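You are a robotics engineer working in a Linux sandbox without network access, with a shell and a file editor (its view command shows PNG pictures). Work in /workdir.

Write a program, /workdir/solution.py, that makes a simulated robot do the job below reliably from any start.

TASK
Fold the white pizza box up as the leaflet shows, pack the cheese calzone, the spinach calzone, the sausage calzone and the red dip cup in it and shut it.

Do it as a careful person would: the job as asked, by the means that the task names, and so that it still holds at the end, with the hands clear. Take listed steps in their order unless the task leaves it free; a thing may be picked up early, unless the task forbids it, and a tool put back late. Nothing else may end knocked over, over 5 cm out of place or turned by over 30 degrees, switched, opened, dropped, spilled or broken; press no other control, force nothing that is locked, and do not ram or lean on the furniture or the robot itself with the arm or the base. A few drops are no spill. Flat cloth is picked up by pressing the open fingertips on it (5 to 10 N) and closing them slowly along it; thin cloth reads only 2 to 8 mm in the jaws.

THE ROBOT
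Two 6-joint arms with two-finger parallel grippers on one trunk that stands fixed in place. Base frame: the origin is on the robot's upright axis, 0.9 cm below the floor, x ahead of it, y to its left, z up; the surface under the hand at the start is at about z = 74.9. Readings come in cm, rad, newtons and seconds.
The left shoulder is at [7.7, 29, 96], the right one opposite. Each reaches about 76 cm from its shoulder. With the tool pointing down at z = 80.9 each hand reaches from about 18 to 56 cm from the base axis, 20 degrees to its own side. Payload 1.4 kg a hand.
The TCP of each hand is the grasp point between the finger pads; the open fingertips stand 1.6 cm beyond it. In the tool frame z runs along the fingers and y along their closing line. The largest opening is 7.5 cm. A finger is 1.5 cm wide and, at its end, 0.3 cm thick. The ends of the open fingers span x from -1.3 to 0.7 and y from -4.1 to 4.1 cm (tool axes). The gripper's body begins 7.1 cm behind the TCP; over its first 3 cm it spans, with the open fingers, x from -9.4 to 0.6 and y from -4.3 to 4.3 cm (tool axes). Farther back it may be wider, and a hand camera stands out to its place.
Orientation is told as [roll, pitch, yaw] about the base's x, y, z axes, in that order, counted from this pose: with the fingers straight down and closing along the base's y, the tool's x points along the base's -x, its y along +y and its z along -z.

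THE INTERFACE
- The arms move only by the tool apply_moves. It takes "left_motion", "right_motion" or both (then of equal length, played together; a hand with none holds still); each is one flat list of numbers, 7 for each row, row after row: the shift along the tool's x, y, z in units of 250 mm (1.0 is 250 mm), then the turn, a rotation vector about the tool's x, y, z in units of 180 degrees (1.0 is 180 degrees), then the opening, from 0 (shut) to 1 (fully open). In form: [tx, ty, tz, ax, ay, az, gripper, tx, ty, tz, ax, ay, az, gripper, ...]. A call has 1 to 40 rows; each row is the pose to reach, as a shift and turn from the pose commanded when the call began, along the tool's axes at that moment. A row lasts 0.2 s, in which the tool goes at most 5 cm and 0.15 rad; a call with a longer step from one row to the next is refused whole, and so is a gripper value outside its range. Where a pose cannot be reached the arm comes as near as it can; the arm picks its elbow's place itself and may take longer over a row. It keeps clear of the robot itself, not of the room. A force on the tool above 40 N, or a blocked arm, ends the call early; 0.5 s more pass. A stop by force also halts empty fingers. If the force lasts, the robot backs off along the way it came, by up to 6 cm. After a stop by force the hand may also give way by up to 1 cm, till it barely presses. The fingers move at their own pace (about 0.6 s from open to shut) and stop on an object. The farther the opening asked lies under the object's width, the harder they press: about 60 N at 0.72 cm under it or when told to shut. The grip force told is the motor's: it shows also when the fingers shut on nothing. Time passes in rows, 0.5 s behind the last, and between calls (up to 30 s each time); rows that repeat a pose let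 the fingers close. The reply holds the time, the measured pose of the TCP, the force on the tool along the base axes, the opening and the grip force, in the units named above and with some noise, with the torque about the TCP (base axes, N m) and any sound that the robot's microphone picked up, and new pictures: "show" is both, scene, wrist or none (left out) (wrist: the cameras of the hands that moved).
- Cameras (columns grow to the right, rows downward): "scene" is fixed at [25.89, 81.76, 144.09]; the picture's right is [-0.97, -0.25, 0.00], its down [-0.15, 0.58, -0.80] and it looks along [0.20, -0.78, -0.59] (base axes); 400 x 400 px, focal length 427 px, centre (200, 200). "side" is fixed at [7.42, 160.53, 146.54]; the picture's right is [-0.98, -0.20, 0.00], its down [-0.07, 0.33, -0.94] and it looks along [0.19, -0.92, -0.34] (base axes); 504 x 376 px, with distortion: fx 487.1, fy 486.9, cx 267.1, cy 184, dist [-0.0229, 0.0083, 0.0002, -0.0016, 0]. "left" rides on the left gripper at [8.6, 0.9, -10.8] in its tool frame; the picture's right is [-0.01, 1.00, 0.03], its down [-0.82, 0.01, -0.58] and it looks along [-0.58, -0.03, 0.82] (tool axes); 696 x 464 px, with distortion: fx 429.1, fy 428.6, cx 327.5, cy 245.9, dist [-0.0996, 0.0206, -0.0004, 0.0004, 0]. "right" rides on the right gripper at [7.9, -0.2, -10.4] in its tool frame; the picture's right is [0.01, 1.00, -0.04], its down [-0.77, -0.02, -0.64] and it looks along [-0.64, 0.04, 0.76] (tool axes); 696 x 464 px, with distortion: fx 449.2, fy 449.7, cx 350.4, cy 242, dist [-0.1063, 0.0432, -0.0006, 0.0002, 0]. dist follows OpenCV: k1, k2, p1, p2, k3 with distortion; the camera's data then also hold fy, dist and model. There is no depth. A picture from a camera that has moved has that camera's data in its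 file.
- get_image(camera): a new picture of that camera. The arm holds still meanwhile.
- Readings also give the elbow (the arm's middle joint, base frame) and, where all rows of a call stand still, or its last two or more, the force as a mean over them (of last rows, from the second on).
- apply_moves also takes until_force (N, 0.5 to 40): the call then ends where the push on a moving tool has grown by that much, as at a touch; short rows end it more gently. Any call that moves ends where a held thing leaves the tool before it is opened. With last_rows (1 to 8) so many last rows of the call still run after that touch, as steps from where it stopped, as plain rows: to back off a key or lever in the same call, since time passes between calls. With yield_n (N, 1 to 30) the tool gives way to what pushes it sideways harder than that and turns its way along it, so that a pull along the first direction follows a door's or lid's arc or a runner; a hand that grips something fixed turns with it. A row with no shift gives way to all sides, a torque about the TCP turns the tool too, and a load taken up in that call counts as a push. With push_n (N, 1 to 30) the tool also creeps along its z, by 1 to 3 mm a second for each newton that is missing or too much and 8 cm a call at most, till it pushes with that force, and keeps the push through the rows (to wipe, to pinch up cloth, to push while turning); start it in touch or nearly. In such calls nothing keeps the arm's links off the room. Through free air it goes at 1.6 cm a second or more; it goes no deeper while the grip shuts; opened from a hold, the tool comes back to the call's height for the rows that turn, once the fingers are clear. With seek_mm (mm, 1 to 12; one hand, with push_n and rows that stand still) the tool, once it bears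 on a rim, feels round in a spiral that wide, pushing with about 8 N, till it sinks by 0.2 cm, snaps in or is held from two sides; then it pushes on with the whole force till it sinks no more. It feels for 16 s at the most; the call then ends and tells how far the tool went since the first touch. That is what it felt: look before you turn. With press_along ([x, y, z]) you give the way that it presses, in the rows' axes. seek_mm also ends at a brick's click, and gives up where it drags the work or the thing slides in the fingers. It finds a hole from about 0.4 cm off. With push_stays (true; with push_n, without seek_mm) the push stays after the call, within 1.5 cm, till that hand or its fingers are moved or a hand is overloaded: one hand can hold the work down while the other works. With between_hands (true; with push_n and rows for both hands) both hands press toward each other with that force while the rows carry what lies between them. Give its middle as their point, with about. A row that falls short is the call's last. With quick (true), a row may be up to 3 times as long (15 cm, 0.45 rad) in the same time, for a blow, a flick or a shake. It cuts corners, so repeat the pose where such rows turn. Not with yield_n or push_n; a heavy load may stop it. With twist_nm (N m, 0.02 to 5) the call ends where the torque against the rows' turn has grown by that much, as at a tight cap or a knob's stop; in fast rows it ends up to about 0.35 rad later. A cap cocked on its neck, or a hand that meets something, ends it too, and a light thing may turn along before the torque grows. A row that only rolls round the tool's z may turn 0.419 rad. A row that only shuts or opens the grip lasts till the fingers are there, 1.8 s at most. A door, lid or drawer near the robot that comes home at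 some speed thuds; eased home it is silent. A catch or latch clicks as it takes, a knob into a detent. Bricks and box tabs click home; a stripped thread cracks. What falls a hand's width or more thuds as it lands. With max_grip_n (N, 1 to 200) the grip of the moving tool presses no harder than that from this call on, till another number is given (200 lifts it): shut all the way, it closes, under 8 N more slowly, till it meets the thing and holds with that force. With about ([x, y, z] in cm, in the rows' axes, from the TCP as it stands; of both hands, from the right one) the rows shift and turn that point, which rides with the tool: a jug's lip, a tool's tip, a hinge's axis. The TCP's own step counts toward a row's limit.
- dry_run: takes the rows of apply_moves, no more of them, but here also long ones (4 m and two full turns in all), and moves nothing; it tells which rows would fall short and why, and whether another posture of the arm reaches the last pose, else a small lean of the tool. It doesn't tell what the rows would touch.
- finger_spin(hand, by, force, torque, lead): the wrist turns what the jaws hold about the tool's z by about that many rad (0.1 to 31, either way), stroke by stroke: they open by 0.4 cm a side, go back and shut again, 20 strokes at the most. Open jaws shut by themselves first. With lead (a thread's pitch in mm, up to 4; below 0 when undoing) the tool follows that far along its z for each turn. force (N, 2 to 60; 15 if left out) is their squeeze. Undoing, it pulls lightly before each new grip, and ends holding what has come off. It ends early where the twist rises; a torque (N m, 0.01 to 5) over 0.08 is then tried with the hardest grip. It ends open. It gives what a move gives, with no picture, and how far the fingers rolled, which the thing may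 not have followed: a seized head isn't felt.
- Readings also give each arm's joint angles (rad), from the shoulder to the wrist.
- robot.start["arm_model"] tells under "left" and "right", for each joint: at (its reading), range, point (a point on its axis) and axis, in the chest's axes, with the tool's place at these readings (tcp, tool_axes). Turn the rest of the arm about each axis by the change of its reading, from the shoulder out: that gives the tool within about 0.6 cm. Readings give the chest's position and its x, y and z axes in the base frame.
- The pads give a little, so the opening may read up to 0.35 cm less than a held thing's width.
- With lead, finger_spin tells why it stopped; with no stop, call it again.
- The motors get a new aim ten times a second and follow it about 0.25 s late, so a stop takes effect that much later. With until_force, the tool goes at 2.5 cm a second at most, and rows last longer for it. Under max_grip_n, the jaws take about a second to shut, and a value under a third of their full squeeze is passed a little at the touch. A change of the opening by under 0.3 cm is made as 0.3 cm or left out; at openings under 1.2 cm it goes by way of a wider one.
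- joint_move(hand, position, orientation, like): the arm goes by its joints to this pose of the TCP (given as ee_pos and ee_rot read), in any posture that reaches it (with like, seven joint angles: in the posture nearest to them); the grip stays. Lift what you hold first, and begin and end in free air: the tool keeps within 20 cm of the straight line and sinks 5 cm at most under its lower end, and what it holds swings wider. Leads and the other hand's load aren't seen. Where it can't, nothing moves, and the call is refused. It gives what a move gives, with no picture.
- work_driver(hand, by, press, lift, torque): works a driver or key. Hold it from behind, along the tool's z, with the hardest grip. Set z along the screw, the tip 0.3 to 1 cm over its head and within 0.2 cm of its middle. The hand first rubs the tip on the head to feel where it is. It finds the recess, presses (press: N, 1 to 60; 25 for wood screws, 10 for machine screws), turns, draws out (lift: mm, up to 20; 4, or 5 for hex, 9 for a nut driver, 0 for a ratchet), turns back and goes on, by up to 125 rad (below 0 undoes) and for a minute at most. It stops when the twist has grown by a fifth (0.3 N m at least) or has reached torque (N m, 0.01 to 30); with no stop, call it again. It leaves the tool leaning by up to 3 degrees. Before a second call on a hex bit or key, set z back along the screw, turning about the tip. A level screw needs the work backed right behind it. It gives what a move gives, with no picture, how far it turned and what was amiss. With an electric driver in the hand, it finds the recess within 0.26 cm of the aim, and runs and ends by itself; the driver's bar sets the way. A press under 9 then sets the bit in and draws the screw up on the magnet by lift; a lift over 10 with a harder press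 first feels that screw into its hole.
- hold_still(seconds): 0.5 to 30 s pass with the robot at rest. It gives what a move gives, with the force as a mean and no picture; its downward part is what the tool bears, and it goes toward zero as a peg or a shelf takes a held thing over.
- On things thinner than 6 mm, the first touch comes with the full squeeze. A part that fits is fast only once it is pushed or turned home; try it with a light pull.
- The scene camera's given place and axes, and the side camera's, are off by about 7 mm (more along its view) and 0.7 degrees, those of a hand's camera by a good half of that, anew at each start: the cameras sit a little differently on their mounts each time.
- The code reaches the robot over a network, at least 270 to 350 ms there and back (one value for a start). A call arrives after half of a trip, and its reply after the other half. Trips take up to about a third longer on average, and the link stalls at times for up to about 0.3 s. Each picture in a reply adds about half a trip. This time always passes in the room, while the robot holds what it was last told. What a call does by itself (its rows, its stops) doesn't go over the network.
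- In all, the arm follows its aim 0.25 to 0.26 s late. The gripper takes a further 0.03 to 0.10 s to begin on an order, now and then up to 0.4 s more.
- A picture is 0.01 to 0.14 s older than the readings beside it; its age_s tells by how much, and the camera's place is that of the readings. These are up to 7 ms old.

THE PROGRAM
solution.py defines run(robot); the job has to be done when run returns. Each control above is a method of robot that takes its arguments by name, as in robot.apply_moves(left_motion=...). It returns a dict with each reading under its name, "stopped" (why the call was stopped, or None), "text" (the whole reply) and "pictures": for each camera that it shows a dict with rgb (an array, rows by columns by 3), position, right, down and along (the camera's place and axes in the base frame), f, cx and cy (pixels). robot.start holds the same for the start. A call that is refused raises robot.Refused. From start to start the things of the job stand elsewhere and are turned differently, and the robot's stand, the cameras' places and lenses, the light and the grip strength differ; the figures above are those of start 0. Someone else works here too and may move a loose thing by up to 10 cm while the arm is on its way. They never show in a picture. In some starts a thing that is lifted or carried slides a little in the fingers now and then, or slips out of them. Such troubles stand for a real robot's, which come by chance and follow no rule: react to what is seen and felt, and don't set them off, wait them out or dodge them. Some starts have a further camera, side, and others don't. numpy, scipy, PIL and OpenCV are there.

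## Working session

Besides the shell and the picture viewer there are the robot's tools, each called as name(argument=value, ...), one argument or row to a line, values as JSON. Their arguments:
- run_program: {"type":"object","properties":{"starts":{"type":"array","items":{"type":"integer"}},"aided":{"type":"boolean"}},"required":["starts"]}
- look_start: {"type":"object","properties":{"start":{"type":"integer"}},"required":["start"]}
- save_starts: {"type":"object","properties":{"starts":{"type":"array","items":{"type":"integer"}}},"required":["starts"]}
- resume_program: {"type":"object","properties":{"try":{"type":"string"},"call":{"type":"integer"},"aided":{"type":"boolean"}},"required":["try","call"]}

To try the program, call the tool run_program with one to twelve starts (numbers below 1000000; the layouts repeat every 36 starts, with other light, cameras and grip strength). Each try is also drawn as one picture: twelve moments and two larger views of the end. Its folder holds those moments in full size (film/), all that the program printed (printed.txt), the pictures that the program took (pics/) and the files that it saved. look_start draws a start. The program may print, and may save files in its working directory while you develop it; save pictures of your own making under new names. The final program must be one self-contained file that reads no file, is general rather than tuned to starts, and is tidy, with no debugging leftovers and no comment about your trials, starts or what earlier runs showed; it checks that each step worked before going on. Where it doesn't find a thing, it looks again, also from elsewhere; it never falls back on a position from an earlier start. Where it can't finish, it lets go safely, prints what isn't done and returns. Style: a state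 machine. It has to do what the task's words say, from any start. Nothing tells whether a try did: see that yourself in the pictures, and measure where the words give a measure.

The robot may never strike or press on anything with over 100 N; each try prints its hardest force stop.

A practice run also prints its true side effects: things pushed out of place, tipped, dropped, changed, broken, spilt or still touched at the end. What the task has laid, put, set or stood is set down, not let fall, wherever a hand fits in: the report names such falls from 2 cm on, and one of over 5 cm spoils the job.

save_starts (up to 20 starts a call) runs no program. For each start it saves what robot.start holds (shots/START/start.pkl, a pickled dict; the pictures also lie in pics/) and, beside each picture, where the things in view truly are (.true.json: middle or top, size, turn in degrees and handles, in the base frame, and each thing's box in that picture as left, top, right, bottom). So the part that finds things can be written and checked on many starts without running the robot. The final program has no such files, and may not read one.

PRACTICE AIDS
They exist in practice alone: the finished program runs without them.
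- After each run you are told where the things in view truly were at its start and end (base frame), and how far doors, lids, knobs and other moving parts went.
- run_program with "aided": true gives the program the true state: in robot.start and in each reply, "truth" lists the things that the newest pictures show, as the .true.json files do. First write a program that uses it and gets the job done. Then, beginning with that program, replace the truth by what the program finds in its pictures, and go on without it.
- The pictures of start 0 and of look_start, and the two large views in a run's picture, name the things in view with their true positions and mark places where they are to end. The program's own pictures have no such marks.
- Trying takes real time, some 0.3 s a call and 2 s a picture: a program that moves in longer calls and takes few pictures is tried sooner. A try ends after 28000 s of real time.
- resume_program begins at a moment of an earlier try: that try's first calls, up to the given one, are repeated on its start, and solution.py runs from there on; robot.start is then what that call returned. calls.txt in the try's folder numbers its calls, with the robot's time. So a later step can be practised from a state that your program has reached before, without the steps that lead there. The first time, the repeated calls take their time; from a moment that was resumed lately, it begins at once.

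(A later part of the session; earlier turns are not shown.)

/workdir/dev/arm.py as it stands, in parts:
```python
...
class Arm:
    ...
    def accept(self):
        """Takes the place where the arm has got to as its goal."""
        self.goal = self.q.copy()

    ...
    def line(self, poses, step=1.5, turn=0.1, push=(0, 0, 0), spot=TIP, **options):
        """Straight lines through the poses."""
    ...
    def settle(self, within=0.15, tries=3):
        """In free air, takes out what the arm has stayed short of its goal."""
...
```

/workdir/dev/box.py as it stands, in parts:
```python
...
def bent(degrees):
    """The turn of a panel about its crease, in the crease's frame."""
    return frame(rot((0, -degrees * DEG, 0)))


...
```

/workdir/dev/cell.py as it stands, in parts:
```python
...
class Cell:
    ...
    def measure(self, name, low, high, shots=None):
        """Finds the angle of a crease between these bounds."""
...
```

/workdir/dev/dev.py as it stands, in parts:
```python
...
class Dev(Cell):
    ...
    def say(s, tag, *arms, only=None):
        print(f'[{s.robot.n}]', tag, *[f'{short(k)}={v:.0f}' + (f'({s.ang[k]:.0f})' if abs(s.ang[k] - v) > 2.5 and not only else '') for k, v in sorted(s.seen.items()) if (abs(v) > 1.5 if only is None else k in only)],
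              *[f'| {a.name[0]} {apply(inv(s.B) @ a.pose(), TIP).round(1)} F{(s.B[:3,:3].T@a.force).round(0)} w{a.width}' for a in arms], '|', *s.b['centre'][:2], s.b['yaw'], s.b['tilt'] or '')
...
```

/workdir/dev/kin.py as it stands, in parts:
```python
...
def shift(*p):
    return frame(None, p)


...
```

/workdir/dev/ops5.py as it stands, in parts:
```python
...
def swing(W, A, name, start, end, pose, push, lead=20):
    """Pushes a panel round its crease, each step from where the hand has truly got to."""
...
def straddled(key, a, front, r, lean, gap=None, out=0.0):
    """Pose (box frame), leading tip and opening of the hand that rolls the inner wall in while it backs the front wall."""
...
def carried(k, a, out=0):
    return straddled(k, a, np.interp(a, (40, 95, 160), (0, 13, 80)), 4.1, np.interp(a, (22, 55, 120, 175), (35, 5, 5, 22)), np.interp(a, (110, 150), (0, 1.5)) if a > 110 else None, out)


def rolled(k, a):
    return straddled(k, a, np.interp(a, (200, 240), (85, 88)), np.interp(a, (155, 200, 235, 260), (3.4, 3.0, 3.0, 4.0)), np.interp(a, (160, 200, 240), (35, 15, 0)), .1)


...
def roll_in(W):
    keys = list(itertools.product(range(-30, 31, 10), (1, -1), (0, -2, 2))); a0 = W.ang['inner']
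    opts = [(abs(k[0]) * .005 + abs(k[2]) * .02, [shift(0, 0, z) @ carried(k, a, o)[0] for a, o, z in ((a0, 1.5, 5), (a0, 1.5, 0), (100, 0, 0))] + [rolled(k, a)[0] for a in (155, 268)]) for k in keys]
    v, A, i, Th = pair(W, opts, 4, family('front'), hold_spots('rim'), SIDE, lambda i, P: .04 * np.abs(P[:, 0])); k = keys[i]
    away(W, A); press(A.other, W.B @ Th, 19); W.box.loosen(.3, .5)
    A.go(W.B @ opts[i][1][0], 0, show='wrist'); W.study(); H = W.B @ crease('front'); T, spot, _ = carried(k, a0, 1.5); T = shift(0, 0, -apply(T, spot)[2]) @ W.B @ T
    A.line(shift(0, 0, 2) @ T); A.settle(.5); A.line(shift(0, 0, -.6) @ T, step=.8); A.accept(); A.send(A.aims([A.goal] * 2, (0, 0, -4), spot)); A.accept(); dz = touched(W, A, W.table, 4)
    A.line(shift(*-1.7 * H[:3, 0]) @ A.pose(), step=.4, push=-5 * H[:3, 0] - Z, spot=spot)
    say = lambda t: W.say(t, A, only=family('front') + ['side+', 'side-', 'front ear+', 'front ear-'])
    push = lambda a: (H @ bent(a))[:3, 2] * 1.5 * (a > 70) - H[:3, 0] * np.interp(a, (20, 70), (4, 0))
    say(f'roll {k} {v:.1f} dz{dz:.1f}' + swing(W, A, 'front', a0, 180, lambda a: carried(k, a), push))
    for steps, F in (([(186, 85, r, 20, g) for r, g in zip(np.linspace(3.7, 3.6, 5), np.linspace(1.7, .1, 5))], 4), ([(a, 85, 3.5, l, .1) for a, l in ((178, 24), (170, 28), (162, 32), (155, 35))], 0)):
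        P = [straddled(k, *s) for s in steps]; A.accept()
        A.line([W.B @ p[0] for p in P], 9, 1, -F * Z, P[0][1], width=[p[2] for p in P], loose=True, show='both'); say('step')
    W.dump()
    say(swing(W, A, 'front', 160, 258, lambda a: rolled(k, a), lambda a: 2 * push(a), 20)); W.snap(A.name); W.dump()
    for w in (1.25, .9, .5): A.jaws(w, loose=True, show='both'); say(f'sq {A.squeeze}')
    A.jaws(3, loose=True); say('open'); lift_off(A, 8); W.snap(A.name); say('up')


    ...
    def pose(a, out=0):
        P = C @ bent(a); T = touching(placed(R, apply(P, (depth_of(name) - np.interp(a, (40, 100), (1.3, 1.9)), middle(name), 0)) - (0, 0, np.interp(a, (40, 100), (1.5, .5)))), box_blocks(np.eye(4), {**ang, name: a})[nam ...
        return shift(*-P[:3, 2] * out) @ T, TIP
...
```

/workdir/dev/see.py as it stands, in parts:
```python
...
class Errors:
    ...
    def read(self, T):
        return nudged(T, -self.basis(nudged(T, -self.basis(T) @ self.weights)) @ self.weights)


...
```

resume_program(
  try="046_start18",
  call=220,
  aided=true,
)

```text
start 18: the program ran to its end; ended at 598 s after 31 calls; force stops 0; side effects: calzone box lid is still touched; picture: runs/047_start18/film.png
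truly, at the start (base frame, cm): white pizza box middle [39.9, 17.2, 74.6], turned 179.0 degrees; cheese calzone middle [41.4, 52.7, 75.5], turned -9.0 degrees; white pizza box inside top [39.9, 17.0, 74.7], turned 179.0 degrees; spinach calzone middle [53.3, 48.8, 75.5], turned 56.0 degrees; sausage calzone middle [35.0, -42.9, 75.5], turned 136.0 degrees; red dip cup middle [29.2, -29.8, 75.7], turned 164.0 degrees; white pizza box right front ear middle [27.4, 30.8, 74.6], turned to -0.0 degrees (shut 90.0, open 0.0); white pizza box right side middle [27.1, 17.5, 74.6], turned to 0.0 degrees (shut 90.0, open 0.0); white pizza box front wall middle [40.2, 30.5, 74.6], turned to -0.0 degrees (shut 90.0, open 0.0); white pizza box wall top middle [40.3, 33.5, 74.6], turned to -0.0 degrees (shut 90.0, open 0.0); white pizza box inner wall middle [40.4, 36.4, 74.6], turned to 0.0 degrees (shut 90.0, open 0.0); white pizza box lid flap middle [39.0, -21.3, 74.6], turned to 0.0 degrees (shut 90.0, open 0.0); white pizza box right back ear middle [26.8, 4.3, 74.6], turned to 0.0 degrees (shut 90.0, open 0.0); white pizza box left front ear middle [53.0, 30.1, 74.6], turned to -0.0 degrees (shut 90.0, open 0.0); white pizza box back wall middle [39.6, 3.9, 74.6], turned to -0.0 degrees (shut 90.0, open 0.0); white pizza box left side middle [52.7, 16.9, 74.6], turned to 0.0 degrees (shut 90.0, open 0.0)
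truly, at the end (base frame, cm): white pizza box middle [41.0, 15.5, 74.6], turned 177.0 degrees; cheese calzone middle [41.4, 52.7, 75.5], turned -9.0 degrees; white pizza box inside top [41.0, 15.3, 74.8], turned 177.0 degrees; spinach calzone middle [53.3, 48.8, 75.5], turned 56.0 degrees; sausage calzone middle [35.0, -42.9, 75.5], turned 136.0 degrees; red dip cup middle [29.2, -29.8, 75.7], turned 164.0 degrees; white pizza box back wall middle [40.3, 2.2, 74.6], turned to 0.1 degrees (shut 90.0, open 0.0); white pizza box lid middle [39.6, -10.6, 74.6], turned to 0.0 degrees (shut 90.0, open 0.0); white pizza box right back ear middle [32.9, 5.1, 77.6], turned to 81.1 degrees (shut 90.0, open 0.0); white pizza box right front ear middle [34.0, 26.6, 77.6], turned to 81.9 degrees (shut 90.0, open 0.0); white pizza box front wall middle [41.8, 28.8, 74.6], turned to -0.6 degrees (shut 90.0, open 0.0); white pizza box left back ear middle [48.6, 4.3, 78.0], turned to 81.0 degrees (shut 90.0, open 0.0); white pizza box inner wall middle [42.0, 33.9, 76.5], turned to 47.1 degrees (shut 90.0, open 0.0); white pizza box left front ear middle [49.8, 26.0, 78.0], turned to 76.5 degrees (shut 90.0, open 0.0); white pizza box wall top middle [41.9, 31.8, 74.6], turned to -0.9 degrees (shut 90.0, open 0.0); white pizza box right lid wing middle [27.8, -10.3, 74.6], turned to 0.1 degrees (shut 90.0, open 0.0)
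truly, parts that move: white pizza box right front ear turns from 90 (shut) to 0 (open) degrees: -0 at the start, -40.9 to 148.4 on the way, 81.9 at the end; white pizza box right side turns from 90 (shut) to 0 (open) degrees: 0 at the start, 0 to 150.2 on the way, 82.4 at the end; white pizza box front wall turns from 90 (shut) to 0 (open) degrees: -0 at the start, -3.3 to 13.7 on the way, -0.6 at the end; white pizza box wall top turns from 90 (shut) to 0 (open) degrees: -0 at the start, -0.9 to 14.3 on the way, -0.9 at the end; white pizza box inner wall turns from 90 (shut) to 0 (open) degrees: 0 at the start, 0 to 90.5 on the way, 47.1 at the end; white pizza box lid flap turns from 90 (shut) to 0 (open) degrees: 0 at the start, 0 to 0 on the way, 0 at the end; white pizza box right back ear turns from 90 (shut) to 0 (open) degrees: 0 at the start, -40.8 to 146.6 on the way, 81.1 at the end; white pizza box left front ear turns from 90 (shut) to 0 (open) degrees: -0 at the start, -10.7 to 137.9 on the way, 76.5 at the end
[239] roll (-20, 1, 0) 0.8 dz0.3 34:1,5,21,82,77 51:6,8,26,82,77 60/0.7:10,10,29,82,77 66/0.6:10,13,33,82,77 76:7,14,50,82,77 95:6,14,77,82,77 113:14,13,90,82,77 139/0.5:-1,-1,47,82,76 167:-1,-1,47,82,76 188:-1,-1,47,82,76 x0.0 front=-1 fe+=82 fe-=76 inner=47 rim=-1 | l [  0.  -10.4   4.4] F[-0.  0.  2.] w6.1 | 41.0 15.5 177.0 
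[240] step front=-1 fe+=82 fe-=76 inner=47 rim=-1 side+=82 | l [  0.4 -10.1   4.1] F[-4. -2. -2.] w4.12 | 41.0 15.5 177.0 
[241] step front=-1 fe+=82 fe-=76 inner=47 rim=-1 | l [-0.5 -9.9  6.5] F[4. 3. 0.] w4.12 | 41.0 15.5 177.0 
dump 241
[244]  197:-1,-1,47,82,76 237:-1,-1,47,82,76 265/0.7:-1,-1,47,82,76 x0.0 front=-1 fe+=82 fe-=76 inner=47 rim=-1 | l [  0.  -11.2   1.6] F[-0.  0.  3.] w1.79 | 41.0 15.5 177.0 
dump 245
[246] sq 0.0 front=-1 fe+=82 fe-=76 inner=47 rim=-1 | l [  0.  -11.3   1.6] F[ 1. -0.  2.] w1.31 | 41.0 15.5 177.0 
[247] sq 0.1 front=-1 fe+=82 fe-=76 inner=47 rim=-1 | l [  0.  -11.3   1.6] F[0. 1. 2.] w0.99 | 41.0 15.5 177.0 
[248] sq 0.0 front=-1 fe+=82 fe-=76 inner=47 rim=-1 | l [  0.  -11.2   1.6] F[0. 1. 3.] w0.6 | 41.0 15.5 177.0 
[249] open front=-1 fe+=82 fe-=76 inner=47 rim=-1 | l [  0.1 -11.3   1.6] F[-1.  1.  3.] w2.99 | 41.0 15.5 177.0 
[251] up front=-1 fe+=82 fe-=76 inner=47 rim=-1 | l [ -0.1 -11.4   9.5] F[-2.  0. -3.] w2.99 | 41.0 15.5 177.0 
dump 251
calls 251 cpu 0.8
```

```bash
cd /workdir && sed -i 's/(0, 13, 80)), 4.1,/(0, 13, 80)), 3.3,/; s/(3.4, 3.0, 3.0, 4.0)/(2.9, 2.7, 2.7, 3.8)/; s/np.linspace(3.7, 3.6, 5)/np.linspace(3.0, 3.0, 5)/; s/(a, 85, 3.5, l, .1)/(a, 85, 2.9, l, .1)/' dev/ops5.py && ./mk kin cam box solid see arm cell dev blob ops5 tries e14
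```

```text
(no output)
```

resume_program(
  try="046_start18",
  call=220,
  aided=true,
)

```text
start 18: the program ran to its end; ended at 597 s after 31 calls; force stops 0; side effects: calzone box lid is still touched; picture: runs/048_start18/film.png
truly, at the start (base frame, cm): white pizza box middle [39.9, 17.2, 74.6], turned 179.0 degrees; cheese calzone middle [41.4, 52.7, 75.5], turned -9.0 degrees; white pizza box inside top [39.9, 17.0, 74.7], turned 179.0 degrees; spinach calzone middle [53.3, 48.8, 75.5], turned 56.0 degrees; sausage calzone middle [35.0, -42.9, 75.5], turned 136.0 degrees; red dip cup middle [29.2, -29.8, 75.7], turned 164.0 degrees; white pizza box right front ear middle [27.4, 30.8, 74.6], turned to -0.0 degrees (shut 90.0, open 0.0); white pizza box right side middle [27.1, 17.5, 74.6], turned to 0.0 degrees (shut 90.0, open 0.0); white pizza box front wall middle [40.2, 30.5, 74.6], turned to -0.0 degrees (shut 90.0, open 0.0); white pizza box wall top middle [40.3, 33.5, 74.6], turned to -0.0 degrees (shut 90.0, open 0.0); white pizza box inner wall middle [40.4, 36.4, 74.6], turned to 0.0 degrees (shut 90.0, open 0.0); white pizza box lid flap middle [39.0, -21.3, 74.6], turned to 0.0 degrees (shut 90.0, open 0.0); white pizza box right back ear middle [26.8, 4.3, 74.6], turned to 0.0 degrees (shut 90.0, open 0.0); white pizza box left front ear middle [53.0, 30.1, 74.6], turned to -0.0 degrees (shut 90.0, open 0.0); white pizza box back wall middle [39.6, 3.9, 74.6], turned to -0.0 degrees (shut 90.0, open 0.0); white pizza box left side middle [52.7, 16.9, 74.6], turned to 0.0 degrees (shut 90.0, open 0.0)
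truly, at the end (base frame, cm): white pizza box middle [41.1, 15.5, 74.6], turned 177.0 degrees; cheese calzone middle [41.4, 52.7, 75.5], turned -9.0 degrees; white pizza box inside top [41.1, 15.3, 74.8], turned 177.0 degrees; spinach calzone middle [53.3, 48.8, 75.5], turned 56.0 degrees; sausage calzone middle [35.0, -42.9, 75.5], turned 136.0 degrees; red dip cup middle [29.2, -29.8, 75.7], turned 164.0 degrees; white pizza box back wall middle [40.3, 2.2, 74.6], turned to 0.1 degrees (shut 90.0, open 0.0); white pizza box lid middle [39.6, -10.6, 74.6], turned to 0.0 degrees (shut 90.0, open 0.0); white pizza box right back ear middle [32.9, 5.1, 77.6], turned to 81.1 degrees (shut 90.0, open 0.0); white pizza box right front ear middle [34.0, 26.6, 77.6], turned to 81.9 degrees (shut 90.0, open 0.0); white pizza box left back ear middle [48.6, 4.3, 78.0], turned to 81.0 degrees (shut 90.0, open 0.0); white pizza box front wall middle [41.8, 28.8, 74.6], turned to -0.6 degrees (shut 90.0, open 0.0); white pizza box inner wall middle [42.1, 33.7, 76.6], turned to 51.9 degrees (shut 90.0, open 0.0); white pizza box left front ear middle [49.9, 26.0, 78.0], turned to 76.4 degrees (shut 90.0, open 0.0); white pizza box wall top middle [42.0, 31.8, 74.6], turned to -0.5 degrees (shut 90.0, open 0.0); white pizza box right lid wing middle [27.8, -10.3, 74.6], turned to 0.1 degrees (shut 90.0, open 0.0)
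truly, parts that move: white pizza box right front ear turns from 90 (shut) to 0 (open) degrees: -0 at the start, -0 to 82 on the way, 81.9 at the end; white pizza box right side turns from 90 (shut) to 0 (open) degrees: 0 at the start, 0 to 82.4 on the way, 82.4 at the end; white pizza box front wall turns from 90 (shut) to 0 (open) degrees: -0 at the start, -0.6 to 11.6 on the way, -0.6 at the end; white pizza box wall top turns from 90 (shut) to 0 (open) degrees: -0 at the start, -0.5 to 13 on the way, -0.5 at the end; white pizza box inner wall turns from 90 (shut) to 0 (open) degrees: 0 at the start, 0 to 104.2 on the way, 51.9 at the end; white pizza box lid flap turns from 90 (shut) to 0 (open) degrees: 0 at the start, 0 to 0 on the way, 0 at the end; white pizza box right back ear turns from 90 (shut) to 0 (open) degrees: 0 at the start, 0 to 81.3 on the way, 81.1 at the end; white pizza box left front ear turns from 90 (shut) to 0 (open) degrees: -0 at the start, -0 to 76.6 on the way, 76.4 at the end
[239] roll (-20, 1, 0) 0.8 dz0.3 32/0.8:-0,2,17,82,77 49/0.8:2,6,24,82,77 58/0.9:6,9,27,82,77 63/0.9:6,12,32,82,77 66/0.8:4,13,36,82,77 82:-0,13,66,82,77 104/1.0:6,12,94,82,77 122:12,10,104,82,76 151:-1,-0,52,82,76 181:-1,-0,52,82,76 x0.0 front=-1 fe+=82 fe-=76 inner=52 rim=-0 | l [  0.1 -10.5   5.4] F[-1.  1.  3.] w5.24 | 41.1 15.5 177.0 
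[240] step front=-1 fe+=82 fe-=76 inner=52 rim=-0 | l [  0.4 -10.4   4.5] F[-3. -2. -0.] w3.47 | 41.1 15.5 177.0 
[241] step front=-1 fe+=82 fe-=76 inner=52 rim=-0 | l [ -0.5 -10.2   6.5] F[4. 3. 0.] w3.47 | 41.1 15.5 177.0 
dump 241
[244]  195:-1,-0,52,82,76 236/0.7:-1,-0,52,82,76 265/0.6:-1,-0,52,82,76 x0.0 front=-1 fe+=82 fe-=76 inner=52 rim=-0 | l [  0.2 -11.2   2. ] F[-0. -0.  2.] w1.89 | 41.1 15.5 177.0 
dump 245
[246] sq 0.1 front=-1 fe+=82 fe-=76 inner=52 rim=-0 | l [  0.1 -11.2   2.1] F[ 1. -0.  2.] w1.29 | 41.1 15.5 177.0 
[247] sq 0.2 front=-1 fe+=82 fe-=76 inner=52 rim=-0 | l [  0.1 -11.2   2.1] F[-1.  0.  2.] w0.97 | 41.1 15.5 177.0 
[248] sq 0.1 front=-1 fe+=82 fe-=76 inner=52 rim=-0 | l [  0.1 -11.2   2.1] F[-0.  1.  2.] w0.51 | 41.1 15.5 177.0 
[249] open front=-1 fe+=82 fe-=76 inner=52 rim=-0 | l [  0.1 -11.2   2.1] F[0. 0. 2.] w2.99 | 41.1 15.5 177.0 
[251] up front=-1 fe+=82 fe-=76 inner=52 rim=-0 | l [ -0.1 -11.5  10. ] F[-1.  0. -2.] w2.99 | 41.1 15.5 177.0 
dump 251
calls 251 cpu 0.8
```

```bash
cd /workdir && python3 - <<'E'
s=open('dev/ops5.py').read()
s=s.replace("np.interp(a, (40, 95, 160), (0, 13, 80)), 3.3, np.interp(a, (22, 55, 120, 175), (35, 5, 5, 22))","np.interp(a, (78, 158), (0, 80)), np.interp(a, (55, 78), (4.1, 3.3)), np.interp(a, (22, 50, 60, 80, 175), (35, 5, 5, 15, 22))")
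s=s.replace("""    say(f'roll {k} {v:.1f} dz{dz:.1f}' + swing(W, A, 'front', a0, 180, lambda a: carried(k, a), push))
""","""    say(f'roll {k} {v:.1f} dz{dz:.1f}' + swing(W, A, 'rim', a0, 80, lambda a: straddled(k, a, 0, 4.1, np.interp(a, (22, 50), (35, 5))), push))
    A.accept(); A.line([W.B @ carried(k, 78, o)[0] for o in (1.0, 0)], step=.5); A.settle(.3); say('low')
    say(swing(W, A, 'front', 78, 180, lambda a: carried(k, a), lambda a: 1.5 * (H @ bent(np.interp(a, (78, 155, 170), (28, 105, 170))))[:3, 2]))
""")
open('dev/ops5.py','w').write(s)
E
./mk kin cam box solid see arm cell dev blob ops5 tries e14; python3 tools/mock.py 046:220 2>&1 | cut -c1-150 | tail -2
```

```text
dump 253
calls 253 cpu 0.6
```

resume_program(
  try="046_start18",
  call=220,
  aided=true,
)

```text
start 18: the program ran to its end; ended at 605 s after 36 calls; force stops 0; side effects: calzone box lid is still touched; picture: runs/049_start18/film.png
truly, at the start (base frame, cm): white pizza box middle [39.9, 17.2, 74.6], turned 179.0 degrees; cheese calzone middle [41.4, 52.7, 75.5], turned -9.0 degrees; white pizza box inside top [39.9, 17.0, 74.7], turned 179.0 degrees; spinach calzone middle [53.3, 48.8, 75.5], turned 56.0 degrees; sausage calzone middle [35.0, -42.9, 75.5], turned 136.0 degrees; red dip cup middle [29.2, -29.8, 75.7], turned 164.0 degrees; white pizza box right front ear middle [27.4, 30.8, 74.6], turned to -0.0 degrees (shut 90.0, open 0.0); white pizza box right side middle [27.1, 17.5, 74.6], turned to 0.0 degrees (shut 90.0, open 0.0); white pizza box front wall middle [40.2, 30.5, 74.6], turned to -0.0 degrees (shut 90.0, open 0.0); white pizza box wall top middle [40.3, 33.5, 74.6], turned to -0.0 degrees (shut 90.0, open 0.0); white pizza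 box inner wall middle [40.4, 36.4, 74.6], turned to 0.0 degrees (shut 90.0, open 0.0); white pizza box lid flap middle [39.0, -21.3, 74.6], turned to 0.0 degrees (shut 90.0, open 0.0); white pizza box right back ear middle [26.8, 4.3, 74.6], turned to 0.0 degrees (shut 90.0, open 0.0); white pizza box left front ear middle [53.0, 30.1, 74.6], turned to -0.0 degrees (shut 90.0, open 0.0); white pizza box back wall middle [39.6, 3.9, 74.6], turned to -0.0 degrees (shut 90.0, open 0.0); white pizza box left side middle [52.7, 16.9, 74.6], turned to 0.0 degrees (shut 90.0, open 0.0)
truly, at the end (base frame, cm): white pizza box middle [41.0, 15.5, 74.6], turned 177.0 degrees; cheese calzone middle [41.4, 52.7, 75.5], turned -9.0 degrees; white pizza box inside top [41.0, 15.3, 74.7], turned 177.0 degrees; spinach calzone middle [53.3, 48.8, 75.5], turned 56.0 degrees; sausage calzone middle [35.0, -42.9, 75.5], turned 136.0 degrees; red dip cup middle [29.2, -29.8, 75.7], turned 164.0 degrees; white pizza box back wall middle [40.3, 2.2, 74.6], turned to -0.0 degrees (shut 90.0, open 0.0); white pizza box lid middle [39.6, -10.6, 74.6], turned to 0.1 degrees (shut 90.0, open 0.0); white pizza box right front ear middle [34.0, 26.6, 77.6], turned to 81.9 degrees (shut 90.0, open 0.0); white pizza box right back ear middle [32.9, 5.2, 77.6], turned to 81.1 degrees (shut 90.0, open 0.0); white pizza box left back ear middle [48.6, 4.3, 78.0], turned to 81.0 degrees (shut 90.0, open 0.0); white pizza box front wall middle [41.8, 28.8, 74.6], turned to -0.3 degrees (shut 90.0, open 0.0); white pizza box inner wall middle [42.0, 33.8, 76.6], turned to 50.7 degrees (shut 90.0, open 0.0); white pizza box wall top middle [41.9, 31.8, 74.6], turned to 0.3 degrees (shut 90.0, open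 0.0); white pizza box left front ear middle [49.8, 26.1, 78.0], turned to 76.5 degrees (shut 90.0, open 0.0); white pizza box right side middle [30.6, 16.1, 77.2], turned to 82.4 degrees (shut 90.0, open 0.0)
truly, parts that move: white pizza box right front ear turns from 90 (shut) to 0 (open) degrees: -0 at the start, -0 to 82 on the way, 81.9 at the end; white pizza box right side turns from 90 (shut) to 0 (open) degrees: 0 at the start, 0 to 82.4 on the way, 82.4 at the end; white pizza box front wall turns from 90 (shut) to 0 (open) degrees: -0 at the start, -0.3 to 11.4 on the way, -0.3 at the end; white pizza box wall top turns from 90 (shut) to 0 (open) degrees: -0 at the start, -0.3 to 13.8 on the way, 0.3 at the end; white pizza box inner wall turns from 90 (shut) to 0 (open) degrees: 0 at the start, 0 to 86.7 on the way, 50.7 at the end; white pizza box lid flap turns from 90 (shut) to 0 (open) degrees: 0 at the start, 0 to 0 on the way, 0 at the end; white pizza box right back ear turns from 90 (shut) to 0 (open) degrees: 0 at the start, 0 to 81.3 on the way, 81.1 at the end; white pizza box left front ear turns from 90 (shut) to 0 (open) degrees: -0 at the start, -0 to 76.6 on the way, 76.5 at the end
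[236] roll (-20, 1, 0) 0.8 dz0.3 35:1,5,22,82,77 50/0.5:5,7,24,82,77 56/0.8:8,8,26,82,77 61/0.9:8,10,30,82,77 64/0.9:8,12,32,82,77 69/0.9:7,14,39,82,77 83:0,14,64,82,77 x4.0 front=0 fe+=82 fe-=77 inner=64 rim=14 | l [ -0.7 -17.7   4.8] F[-4. -7.  1.] w0.0 | 41.0 15.5 177.0 
[240] low front=-0 fe+=82 fe-=77 inner=50 rim=2 | l [ -0.5 -19.6   3.4] F[  1. -13.  11.] w0.0 | 41.0 15.5 177.0 
[244]  104/0.6:11,12,87,82,77 142:-0,0,56,82,76 171/2.4:-0,0,51,82,76 187/0.8:-0,0,51,82,76 x0.0 front=-0 fe+=82 fe-=76 inner=51 rim=0 | l [  0.9 -11.1   4.2] F[1. 0. 2.] w5.31 | 41.0 15.5 177.0 
[245] step front=-0 fe+=82 fe-=76 inner=51 rim=0 side+=82 | l [ 0.8 -8.4  4.2] F[-4. -2. -2.] w3.52 | 41.0 15.5 177.0 
[246] step front=-0 fe+=82 fe-=76 inner=51 rim=0 | l [-0.2 -9.6  6.7] F[5. 3. 1.] w3.52 | 41.0 15.5 177.0 
dump 246
[249]  194/2.2:-0,0,51,82,76 229/0.6:-0,0,51,82,76 260:-0,0,51,82,76 x0.0 front=-0 fe+=82 fe-=76 inner=51 rim=0 side+=82 | l [  1.6 -10.3   1.9] F[-0.  0.  2.] w2.3 | 41.0 15.5 177.0 
dump 250
[251] sq 0.0 front=-0 fe+=82 fe-=76 inner=51 rim=0 side+=82 | l [  1.4 -10.3   2. ] F[-1.  1.  3.] w1.22 | 41.0 15.5 177.0 
[252] sq 0.1 front=-0 fe+=82 fe-=76 inner=51 rim=0 side+=82 | l [  1.7 -10.3   1.8] F[-0.  1.  3.] w0.83 | 41.0 15.5 177.0 
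[253] sq 0.0 front=-0 fe+=82 fe-=76 inner=51 rim=0 side+=82 | l [  1.7 -10.3   1.8] F[0. 0. 2.] w0.46 | 41.0 15.5 177.0 
[254] open front=-0 fe+=82 fe-=76 inner=51 rim=0 side+=82 | l [  1.7 -10.3   1.8] F[-0. -0.  2.] w2.97 | 41.0 15.5 177.0 
[256] up front=-0 fe+=82 fe-=76 inner=51 rim=0 side+=82 | l [ 2.2 -8.9  9.7] F[ 1. -1. -3.] w2.97 | 41.0 15.5 177.0 
dump 256
calls 256 cpu 0.8
```

```bash
cd /workdir && python3 - <<'E'
s=open('dev/ops5.py').read()
s=s.replace("np.interp(a, (78, 158), (0, 80)), np.interp(a, (55, 78), (4.1, 3.3)), np.interp(a, (22, 50, 60, 80, 175), (35, 5, 5, 15, 22))","np.interp(a, (50, 90, 158), (0, 14, 80)), 3.3, np.interp(a, (90, 175), (35, 22))")
s=s.replace("swing(W, A, 'rim', a0, 80, lambda a: straddled(k, a, 0, 4.1,","swing(W, A, 'rim', a0, 88, lambda a: straddled(k, a, 0, 4.1,")
s=s.replace("""    A.accept(); A.line([W.B @ carried(k, 78, o)[0] for o in (1.0, 0)], step=.5); A.settle(.3); say('low')
    say(swing(W, A, 'front', 78, 180, lambda a: carried(k, a), lambda a: 1.5 * (H @ bent(np.interp(a, (78, 155, 170), (28, 105, 170))))[:3, 2]))
""","""    A.accept(); A.line([shift(*H[:3, 0] * 1.5 + Z) @ A.pose(), shift(0, 0, 5) @ W.B @ carried(k, 45, 1.5)[0]], show='wrist'); a0 = W.measure('inner', 10, 70)
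    A.line(W.B @ carried(k, a0, 1.2)[0]); A.settle(.3); say(f'low {a0:.0f}'); A.line(W.B @ carried(k, a0)[0])
    say(swing(W, A, 'front', a0, 180, lambda a: carried(k, a), lambda a: 1.5 * (H @ bent(np.interp(a, (78, 155, 170), (40, 105, 170))))[:3, 2]))
""")
open('dev/ops5.py','w').write(s)
E
./mk kin cam box solid see arm cell dev blob ops5 tries e14; python3 tools/mock.py 046:220 2>&1 | cut -c1-150 | tail -2
```

```text
dump 257
calls 257 cpu 0.7
```

resume_program(
  try="046_start18",
  call=220,
  aided=true,
)

```text
start 18: the program ran to its end; ended at 611 s after 40 calls; force stops 0; side effects: calzone box lid is still touched; picture: runs/050_start18/film.png
truly, at the start (base frame, cm): white pizza box middle [39.9, 17.2, 74.6], turned 179.0 degrees; cheese calzone middle [41.4, 52.7, 75.5], turned -9.0 degrees; white pizza box inside top [39.9, 17.0, 74.7], turned 179.0 degrees; spinach calzone middle [53.3, 48.8, 75.5], turned 56.0 degrees; sausage calzone middle [35.0, -42.9, 75.5], turned 136.0 degrees; red dip cup middle [29.2, -29.8, 75.7], turned 164.0 degrees; white pizza box right front ear middle [27.4, 30.8, 74.6], turned to -0.0 degrees (shut 90.0, open 0.0); white pizza box right side middle [27.1, 17.5, 74.6], turned to 0.0 degrees (shut 90.0, open 0.0); white pizza box front wall middle [40.2, 30.5, 74.6], turned to -0.0 degrees (shut 90.0, open 0.0); white pizza box wall top middle [40.3, 33.5, 74.6], turned to -0.0 degrees (shut 90.0, open 0.0); white pizza box inner wall middle [40.4, 36.4, 74.6], turned to 0.0 degrees (shut 90.0, open 0.0); white pizza box lid flap middle [39.0, -21.3, 74.6], turned to 0.0 degrees (shut 90.0, open 0.0); white pizza box right back ear middle [26.8, 4.3, 74.6], turned to 0.0 degrees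 (shut 90.0, open 0.0); white pizza box left front ear middle [53.0, 30.1, 74.6], turned to -0.0 degrees (shut 90.0, open 0.0); white pizza box back wall middle [39.6, 3.9, 74.6], turned to -0.0 degrees (shut 90.0, open 0.0); white pizza box left side middle [52.7, 16.9, 74.6], turned to 0.0 degrees (shut 90.0, open 0.0)
truly, at the end (base frame, cm): white pizza box middle [41.1, 15.5, 74.6], turned 177.0 degrees; cheese calzone middle [41.4, 52.7, 75.5], turned -9.0 degrees; white pizza box inside top [41.0, 15.3, 74.8], turned 177.0 degrees; spinach calzone middle [53.3, 48.8, 75.5], turned 56.0 degrees; sausage calzone middle [35.0, -42.9, 75.5], turned 136.0 degrees; red dip cup middle [29.2, -29.8, 75.7], turned 164.0 degrees; white pizza box back wall middle [40.3, 2.2, 74.6], turned to 0.2 degrees (shut 90.0, open 0.0); white pizza box lid middle [39.6, -10.6, 74.6], turned to 0.0 degrees (shut 90.0, open 0.0); white pizza box right front ear middle [34.0, 26.6, 77.7], turned to 82.0 degrees (shut 90.0, open 0.0); white pizza box right back ear middle [32.9, 5.1, 77.6], turned to 81.2 degrees (shut 90.0, open 0.0); white pizza box front wall middle [41.8, 28.8, 74.6], turned to -0.7 degrees (shut 90.0, open 0.0); white pizza box left back ear middle [48.6, 4.3, 78.0], turned to 81.1 degrees (shut 90.0, open 0.0); white pizza box wall top middle [41.9, 31.8, 74.6], turned to -1.4 degrees (shut 90.0, open 0.0); white pizza box left front ear middle [49.9, 26.0, 78.0], turned to 76.5 degrees (shut 90.0, open 0.0); white pizza box inner wall middle [42.1, 34.5, 75.7], turned to 26.3 degrees (shut 90.0, open 0.0); white pizza box right lid wing middle [27.8, -10.3, 74.6], turned to 0.1 degrees (shut 90.0, open 0.0)
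truly, parts that move: white pizza box right front ear turns from 90 (shut) to 0 (open) degrees: -0 at the start, -0 to 82 on the way, 82 at the end; white pizza box right side turns from 90 (shut) to 0 (open) degrees: 0 at the start, 0 to 82.4 on the way, 82.4 at the end; white pizza box front wall turns from 90 (shut) to 0 (open) degrees: -0 at the start, -2.3 to 8.2 on the way, -0.7 at the end; white pizza box wall top turns from 90 (shut) to 0 (open) degrees: -0 at the start, -3.6 to 13.8 on the way, -1.4 at the end; white pizza box inner wall turns from 90 (shut) to 0 (open) degrees: 0 at the start, 0 to 69.9 on the way, 26.3 at the end; white pizza box lid flap turns from 90 (shut) to 0 (open) degrees: 0 at the start, 0 to 0 on the way, 0 at the end; white pizza box right back ear turns from 90 (shut) to 0 (open) degrees: 0 at the start, 0 to 81.3 on the way, 81.2 at the end; white pizza box left front ear turns from 90 (shut) to 0 (open) degrees: -0 at the start, -0 to 76.6 on the way, 76.5 at the end
[236] roll (-20, 1, 0) 0.8 dz0.3 34:1,5,21,82,77 49/0.5:5,7,24,82,77 55/0.8:8,8,26,82,77 60/0.9:8,10,29,82,77 64/0.9:8,11,32,82,77 69/0.9:7,14,38,82,77 88/0.5:1,14,70,82,77 x3.9 front=1 fe+=82 fe-=77 inner=70 rim=14 | l [ -0.7 -17.2   5. ] F[-4. -6.  0.] w0.0 | 41.0 15.5 177.0 
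[241] low 39 front=-1 fe+=82 fe-=76 inner=17 rim=-3 | l [ -0.5 -21.6   1.4] F[ 1. -3.  3.] w0.0 | 41.0 15.5 177.0 
[248]  63/0.6:-1,-2,26,82,76 90:-1,-2,26,82,76 116:-1,-2,26,82,76 142:-1,-2,26,82,76 166/0.6:-1,-2,26,82,76 188/0.5:-1,-2,26,82,76 x0.0 front=-1 fe+=82 fe-=76 inner=26 rim=-2 | l [  0.3 -11.    4.5] F[-0. -1.  2.] w5.24 | 41.1 15.5 177.0 
[249] step front=-1 fe+=82 fe-=76 inner=26 rim=-2 side+=82 | l [ 1.  -9.9  4. ] F[-4. -2. -2.] w3.54 | 41.1 15.5 177.0 
[250] step front=-1 fe+=82 fe-=76 inner=26 rim=-2 | l [-0.3 -9.9  6.3] F[5. 3. 2.] w3.54 | 41.1 15.5 177.0 
dump 250
[253]  195/0.7:-1,-2,26,82,76 235:-1,-2,26,82,76 265/0.7:-1,-1,26,82,76 x0.0 front=-1 fe+=82 fe-=76 inner=26 rim=-1 | l [  0.6 -11.3   1.6] F[-0. -0.  2.] w2.05 | 41.1 15.5 177.0 
dump 254
[255] sq 0.0 front=-1 fe+=82 fe-=76 inner=26 rim=-1 | l [  0.5 -11.3   1.7] F[-1. -0.  2.] w1.24 | 41.1 15.5 177.0 
[256] sq 0.1 front=-1 fe+=82 fe-=76 inner=26 rim=-1 | l [  0.5 -11.4   1.6] F[-1. -0.  2.] w0.87 | 41.1 15.5 177.0 
[257] sq 0.0 front=-1 fe+=82 fe-=76 inner=26 rim=-1 | l [  0.6 -11.4   1.6] F[-1.  0.  2.] w0.55 | 41.1 15.5 177.0 
[258] open front=-1 fe+=82 fe-=76 inner=26 rim=-1 | l [  0.6 -11.4   1.6] F[0. 1. 3.] w2.97 | 41.1 15.5 177.0 
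[260] up front=-1 fe+=82 fe-=76 inner=26 rim=-1 | l [  0.3 -11.4   9.6] F[ 0.  1. -3.] w2.97 | 41.1 15.5 177.0 
dump 260
calls 260 cpu 1.2
```

```bash
cd /workdir && sed -i 's/carried(k, 45, 1.5)/carried(k, 45, 3)/; s/A.line(W.B @ carried(k, a0, 1.2)\[0\])/A.line(W.B @ carried(k, a0, 2.6)[0])/' dev/ops5.py && ./mk kin cam box solid see arm cell dev blob ops5 tries e14
```

```text
(no output)
```

resume_program(
  try="046_start18",
  call=220,
  aided=true,
)

```text
start 18: the program ran to its end; ended at 623 s after 48 calls; force stops 0; side effects: calzone box lid is still touched; picture: runs/051_start18/film.png
truly, at the start (base frame, cm): white pizza box middle [39.9, 17.2, 74.6], turned 179.0 degrees; cheese calzone middle [41.4, 52.7, 75.5], turned -9.0 degrees; white pizza box inside top [39.9, 17.0, 74.7], turned 179.0 degrees; spinach calzone middle [53.3, 48.8, 75.5], turned 56.0 degrees; sausage calzone middle [35.0, -42.9, 75.5], turned 136.0 degrees; red dip cup middle [29.2, -29.8, 75.7], turned 164.0 degrees; white pizza box right front ear middle [27.4, 30.8, 74.6], turned to -0.0 degrees (shut 90.0, open 0.0); white pizza box right side middle [27.1, 17.5, 74.6], turned to 0.0 degrees (shut 90.0, open 0.0); white pizza box front wall middle [40.2, 30.5, 74.6], turned to -0.0 degrees (shut 90.0, open 0.0); white pizza box wall top middle [40.3, 33.5, 74.6], turned to -0.0 degrees (shut 90.0, open 0.0); white pizza box inner wall middle [40.4, 36.4, 74.6], turned to 0.0 degrees (shut 90.0, open 0.0); white pizza box lid flap middle [39.0, -21.3, 74.6], turned to 0.0 degrees (shut 90.0, open 0.0); white pizza box right back ear middle [26.8, 4.3, 74.6], turned to 0.0 degrees (shut 90.0, open 0.0); white pizza box left front ear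 middle [53.0, 30.1, 74.6], turned to -0.0 degrees (shut 90.0, open 0.0); white pizza box back wall middle [39.6, 3.9, 74.6], turned to -0.0 degrees (shut 90.0, open 0.0); white pizza box left side middle [52.7, 16.9, 74.6], turned to 0.0 degrees (shut 90.0, open 0.0)
truly, at the end (base frame, cm): white pizza box middle [41.0, 15.5, 74.6], turned 177.0 degrees; cheese calzone middle [41.4, 52.7, 75.5], turned -9.0 degrees; white pizza box inside top [41.0, 15.3, 74.7], turned 177.0 degrees; spinach calzone middle [53.3, 48.8, 75.5], turned 56.0 degrees; sausage calzone middle [35.0, -42.9, 75.5], turned 136.0 degrees; red dip cup middle [29.2, -29.8, 75.7], turned 164.0 degrees; white pizza box back wall middle [40.3, 2.2, 74.6], turned to -0.0 degrees (shut 90.0, open 0.0); white pizza box inner wall middle [41.7, 28.4, 81.4], turned to 71.3 degrees (shut 90.0, open 0.0); white pizza box lid middle [39.7, -10.6, 74.6], turned to 0.0 degrees (shut 90.0, open 0.0); white pizza box wall top middle [41.8, 29.7, 79.0], turned to 1.5 degrees (shut 90.0, open 0.0); white pizza box right back ear middle [33.0, 5.1, 77.5], turned to 81.1 degrees (shut 90.0, open 0.0); white pizza box left back ear middle [48.0, 4.3, 77.6], turned to 81.0 degrees (shut 90.0, open 0.0); white pizza box front wall middle [41.7, 27.8, 76.7], turned to 51.5 degrees (shut 90.0, open 0.0); white pizza box left front ear middle [49.2, 25.8, 77.6], turned to 82.0 degrees (shut 90.0, open 0.0); white pizza box right front ear middle [34.2, 26.5, 77.5], turned to 83.5 degrees (shut 90.0, open 0.0); white pizza box right lid wing middle [27.8, -10.3, 74.6], turned to 0.1 degrees (shut 90.0, open 0.0)
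truly, parts that move: white pizza box right front ear turns from 90 (shut) to 0 (open) degrees: -0 at the start, -0 to 98.4 on the way, 83.5 at the end; white pizza box right side turns from 90 (shut) to 0 (open) degrees: 0 at the start, 0 to 82.4 on the way, 82.4 at the end; white pizza box front wall turns from 90 (shut) to 0 (open) degrees: -0 at the start, -0 to 91.4 on the way, 51.5 at the end; white pizza box wall top turns from 90 (shut) to 0 (open) degrees: -0 at the start, -0.3 to 13.8 on the way, 1.5 at the end; white pizza box inner wall turns from 90 (shut) to 0 (open) degrees: 0 at the start, 0 to 122.9 on the way, 71.3 at the end; white pizza box lid flap turns from 90 (shut) to 0 (open) degrees: 0 at the start, 0 to 0 on the way, 0 at the end; white pizza box right back ear turns from 90 (shut) to 0 (open) degrees: 0 at the start, 0 to 81.3 on the way, 81.1 at the end; white pizza box left front ear turns from 90 (shut) to 0 (open) degrees: -0 at the start, -0 to 101.8 on the way, 82 at the end
[236] roll (-20, 1, 0) 0.8 dz0.3 36:1,5,22,82,77 50/0.6:6,7,24,82,77 56/0.8:8,9,27,82,77 60/0.9:8,10,29,82,77 64/0.9:8,12,32,82,77 70/0.9:7,14,39,82,77 92/0.5:1,14,74,82,77 x3.5 front=1 fe+=82 fe-=77 inner=74 rim=14 | l [ -0.7 -16.8   5. ] F[-5. -6.  1.] w0.0 | 41.0 15.5 177.0 
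[238] low 41 front=0 fe+=82 fe-=76 inner=37 rim=1 | l [ -0.6 -22.7   1.8] F[-1.  0.  2.] w0.0 | 41.0 15.5 177.0 
[252]  58:4,4,48,82,76 72:5,5,54,82,76 82:7,6,57,82,76 94:10,8,65,82,76 107:21,12,79,82,76 127:54,9,68,82,76 148:77,7,61,87,85 163/0.6:91,7,61,96,98 169:91,7,65,98,99 171:91,7,68,98,100 173:91,8,70,96,100 174:91,8,72,93,100 175:91,8,74,91,100 x3.1 front=91 fe+=91 fe-=100 inner=74 rim=8 | l [ -0.7 -10.7   5.6] F[ 1.  1. 11.] w5.27 | 41.0 15.5 177.0 
[253] step front=91 fe+=96 fe-=102 inner=75 rim=9 | l [-0.8 -9.5  6.1] F[-3. -2.  6.] w3.56 | 41.0 15.5 177.0 
[254] step front=89 fe+=89 fe-=89 inner=58 rim=6 | l [ -0.7 -10.2   6.8] F[4. 2. 3.] w3.27 | 41.0 15.5 177.0 
dump 254
[261]  167:91,7,70,91,91 174:89,9,79,90,90 179:89,9,82,90,90 182:89,9,86,89,89 189:89,9,93,90,89 194:89,9,97,90,90 202:90,10,103,90,90 x7.0 front=90 fe+=90 fe-=90 inner=103 rim=10 side-=81 | l [-0.8 -9.7  5.1] F[ 1.  1. 14.] w2.78 | 41.0 15.5 177.0 
dump 262
[263] sq 49.1 front=90 fe+=90 fe-=90 inner=114 rim=10 | l [-0.8 -9.9  4.9] F[-1.  2. 11.] w2.0 | 41.0 15.5 177.0 
[264] sq 36.2 front=90 fe+=90 fe-=90 inner=119 rim=12 | l [ -0.8 -10.    4.9] F[-2.  2. 12.] w1.77 | 41.0 15.5 177.0 
[265] sq 52.7 front=90 fe+=90 fe-=90 inner=123 rim=14 | l [ -0.8 -10.1   4.9] F[-2.  3. 10.] w1.52 | 41.0 15.5 177.0 
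[266] open front=90 fe+=90 fe-=90 inner=122 rim=9 | l [ -0.7 -10.5   4.7] F[-1.  3.  7.] w2.99 | 41.0 15.5 177.0 
[268] up front=52 fe+=84 fe-=82 inner=71 rim=2 | l [ -0.9 -10.3  12.8] F[-1. -1. -3.] w2.94 | 41.0 15.5 177.0 
dump 268
calls 268 cpu 1.2
```

```bash
cd /workdir && python3 - <<'E'
s=open('dev/ops5.py').read()
s=s.replace("(2.9, 2.7, 2.7, 3.8)","(2.9, 3.1, 3.6, 4.0)").replace("np.interp(a, (200, 240), (85, 88))","np.interp(a, (160, 200, 260), (85, 82, 86))")
s=s.replace("lambda a: 2 * push(a), 20))","lambda a: -Z * np.interp(a, (215, 250), (7, 3)), 20))")
s=s.replace("lambda a: 1.5 * (H @ bent(np.interp(a, (78, 155, 170), (40, 105, 170))))[:3, 2]","lambda a: np.interp(a, (160, 170), (1.5, 5)) * (H @ bent(np.interp(a, (78, 155, 170), (40, 105, 180))))[:3, 2]")
open('dev/ops5.py','w').write(s)
E
./mk kin cam box solid see arm cell dev blob ops5 tries e14
```

```text
(no output)
```

resume_program(
  try="046_start18",
  call=220,
  aided=true,
)

```text
start 18: the program ran to its end; ended at 632 s after 50 calls; force stops 0; side effects: calzone box inner is still touched; calzone box lid is still touched; picture: runs/052_start18/film.png
truly, at the start (base frame, cm): white pizza box middle [39.9, 17.2, 74.6], turned 179.0 degrees; cheese calzone middle [41.4, 52.7, 75.5], turned -9.0 degrees; white pizza box inside top [39.9, 17.0, 74.7], turned 179.0 degrees; spinach calzone middle [53.3, 48.8, 75.5], turned 56.0 degrees; sausage calzone middle [35.0, -42.9, 75.5], turned 136.0 degrees; red dip cup middle [29.2, -29.8, 75.7], turned 164.0 degrees; white pizza box right front ear middle [27.4, 30.8, 74.6], turned to -0.0 degrees (shut 90.0, open 0.0); white pizza box right side middle [27.1, 17.5, 74.6], turned to 0.0 degrees (shut 90.0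, open 0.0); white pizza box front wall middle [40.2, 30.5, 74.6], turned to -0.0 degrees (shut 90.0, open 0.0); white pizza box wall top middle [40.3, 33.5, 74.6], turned to -0.0 degrees (shut 90.0, open 0.0); white pizza box inner wall middle [40.4, 36.4, 74.6], turned to 0.0 degrees (shut 90.0, open 0.0); white pizza box lid flap middle [39.0, -21.3, 74.6], turned to 0.0 degrees (shut 90.0, open 0.0); white pizza box right back ear middle [26.8, 4.3, 74.6], turned to 0.0 degrees (shut 90.0, open 0.0); white pizza box left front ear middle [53.0, 30.1, 74.6], turned to -0.0 degrees (shut 90.0, open 0.0); white pizza box back wall middle [39.6, 3.9, 74.6], turned to -0.0 degrees (shut 90.0, open 0.0); white pizza box left side middle [52.7, 16.9, 74.6], turned to 0.0 degrees (shut 90.0, open 0.0)
truly, at the end (base frame, cm): white pizza box middle [40.9, 15.3, 78.9], turned 178.0 degrees; cheese calzone middle [41.4, 52.7, 75.5], turned -9.0 degrees; white pizza box inside top [40.9, 15.1, 79.0], turned 178.0 degrees; spinach calzone middle [53.3, 48.8, 75.5], turned 56.0 degrees; sausage calzone middle [35.0, -42.9, 75.5], turned 136.0 degrees; red dip cup middle [29.2, -29.8, 75.7], turned 164.0 degrees; white pizza box front wall middle [41.3, 24.8, 84.4], turned to 89.4 degrees (shut 90.0, open 0.0); white pizza box inner wall middle [41.2, 23.5, 84.6], turned to 114.7 degrees (shut 90.0, open 0.0); white pizza box wall top middle [41.3, 23.8, 87.1], turned to 49.6 degrees (shut 90.0, open 0.0); white pizza box back wall middle [40.3, 2.5, 75.2], turned to 2.3 degrees (shut 90.0, open 0.0); white pizza box left front ear middle [48.6, 24.2, 84.4], turned to 89.5 degrees (shut 90.0, open 0.0); white pizza box right front ear middle [34.0, 24.8, 84.4], turned to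 89.5 degrees (shut 90.0, open 0.0); white pizza box lid middle [39.8, -10.2, 74.6], turned to 14.0 degrees (shut 90.0, open 0.0); white pizza box right back ear middle [33.1, 4.6, 78.5], turned to 80.9 degrees (shut 90.0, open 0.0); white pizza box left back ear middle [47.8, 3.9, 78.5], turned to 80.9 degrees (shut 90.0, open 0.0); white pizza box left side middle [51.1, 14.2, 81.4], turned to 87.9 degrees (shut 90.0, open 0.0)
truly, parts that move: white pizza box right front ear turns from 90 (shut) to 0 (open) degrees: -0 at the start, -0 to 106 on the way, 89.5 at the end; white pizza box right side turns from 90 (shut) to 0 (open) degrees: 0 at the start, 0 to 82.4 on the way, 82.4 at the end; white pizza box front wall turns from 90 (shut) to 0 (open) degrees: -0 at the start, -0 to 92.2 on the way, 89.4 at the end; white pizza box wall top turns from 90 (shut) to 0 (open) degrees: -0 at the start, -0.3 to 59.2 on the way, 49.6 at the end; white pizza box inner wall turns from 90 (shut) to 0 (open) degrees: 0 at the start, 0 to 123.9 on the way, 114.7 at the end; white pizza box lid flap turns from 90 (shut) to 0 (open) degrees: 0 at the start, 0 to 0 on the way, 0 at the end; white pizza box right back ear turns from 90 (shut) to 0 (open) degrees: 0 at the start, 0 to 81.3 on the way, 80.9 at the end; white pizza box left front ear turns from 90 (shut) to 0 (open) degrees: -0 at the start, -0 to 101.6 on the way, 89.5 at the end
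[236] roll (-20, 1, 0) 0.8 dz0.3 36:1,5,22,82,77 50/0.6:6,7,24,82,77 56/0.8:8,9,26,82,77 60/0.8:8,10,29,82,77 64/0.9:8,12,32,82,77 70/0.9:7,14,39,82,77 90:1,14,71,82,77 x3.8 front=1 fe+=82 fe-=77 inner=71 rim=14 | l [ -0.7 -17.    4.9] F[-2. -6.  1.] w0.0 | 41.0 15.5 177.0 
[238] low 39 front=0 fe+=82 fe-=76 inner=36 rim=1 | l [ -0.5 -22.8   1.6] F[-1.  1.  1.] w0.0 | 41.0 15.5 177.0 
[249]  57:4,4,48,82,76 72:6,5,53,82,76 82:8,6,55,82,76 93:10,8,62,82,76 106:22,12,75,82,76 126:54,9,66,82,76 147:77,7,58,87,85 163:91,7,60,98,98 172:92,8,65,106,101 175:92,8,69,105,101 x0.9 front=92 fe+=105 fe-=101 inner=69 rim=8 | l [ -0.7 -10.5   5.6] F[ 1.  0. 14.] w5.24 | 41.0 15.5 177.0 
[250] step front=92 fe+=100 fe-=102 inner=72 rim=10 | l [-0.8 -9.7  6.2] F[-2. -3.  8.] w3.54 | 41.0 15.5 177.0 
[251] step front=90 fe+=90 fe-=91 inner=54 rim=6 | l [ -0.7 -10.3   6.7] F[5. 1. 2.] w3.52 | 41.0 15.5 177.0 
dump 251
[263]  170:90,8,70,90,93 177:91,8,78,91,94 182:91,9,82,97,95 186:91,9,87,97,94 199:90,11,105,90,90 209:91,14,108,91,91 218:90,18,113,90,90 231:90,26,116,90,90 239:90,33,118,90,90 263:90,48,124,90,90 x4.9 front=90 fe+=90 fe-=90 inner=124 rim=48 side-=87 | l [ -0.8 -10.5   1.5] F[-2.  7.  6.] w1.79 | 41.0 15.6 177.0 
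dump 264
[265] sq 3.3 front=90 fe+=90 fe-=90 inner=122 rim=56 side-=88 | l [ -0.8 -10.7   1.4] F[-0.  7.  6.] w1.33 | 41.0 15.7 177.0 
[266] sq 3.7 front=90 fe+=90 fe-=90 inner=121 rim=58 side-=88 | l [ -0.7 -10.7   1.4] F[-3.  8.  5.] w0.97 | 41.0 15.7 177.0 
[267] sq 35.8 front=90 fe+=90 fe-=90 inner=120 rim=59 side-=88 | l [ -0.7 -10.8   1.4] F[-1.  8.  5.] w0.85 | 41.0 15.8 177.0 
[268] open front=90 fe+=90 fe-=90 inner=120 rim=59 | l [ -0.5 -11.7   1.2] F[-3.  5.  4.] w2.99 | 41.0 15.8 177.0 
[270] up front=89 fe+=90 fe-=90 inner=115 rim=50 side-=88 | l [-0.8 -9.4  8.4] F[-3.  8. -9.] w3.04 | 40.9 15.3 178.0 16
dump 270
calls 270 cpu 1.1
```

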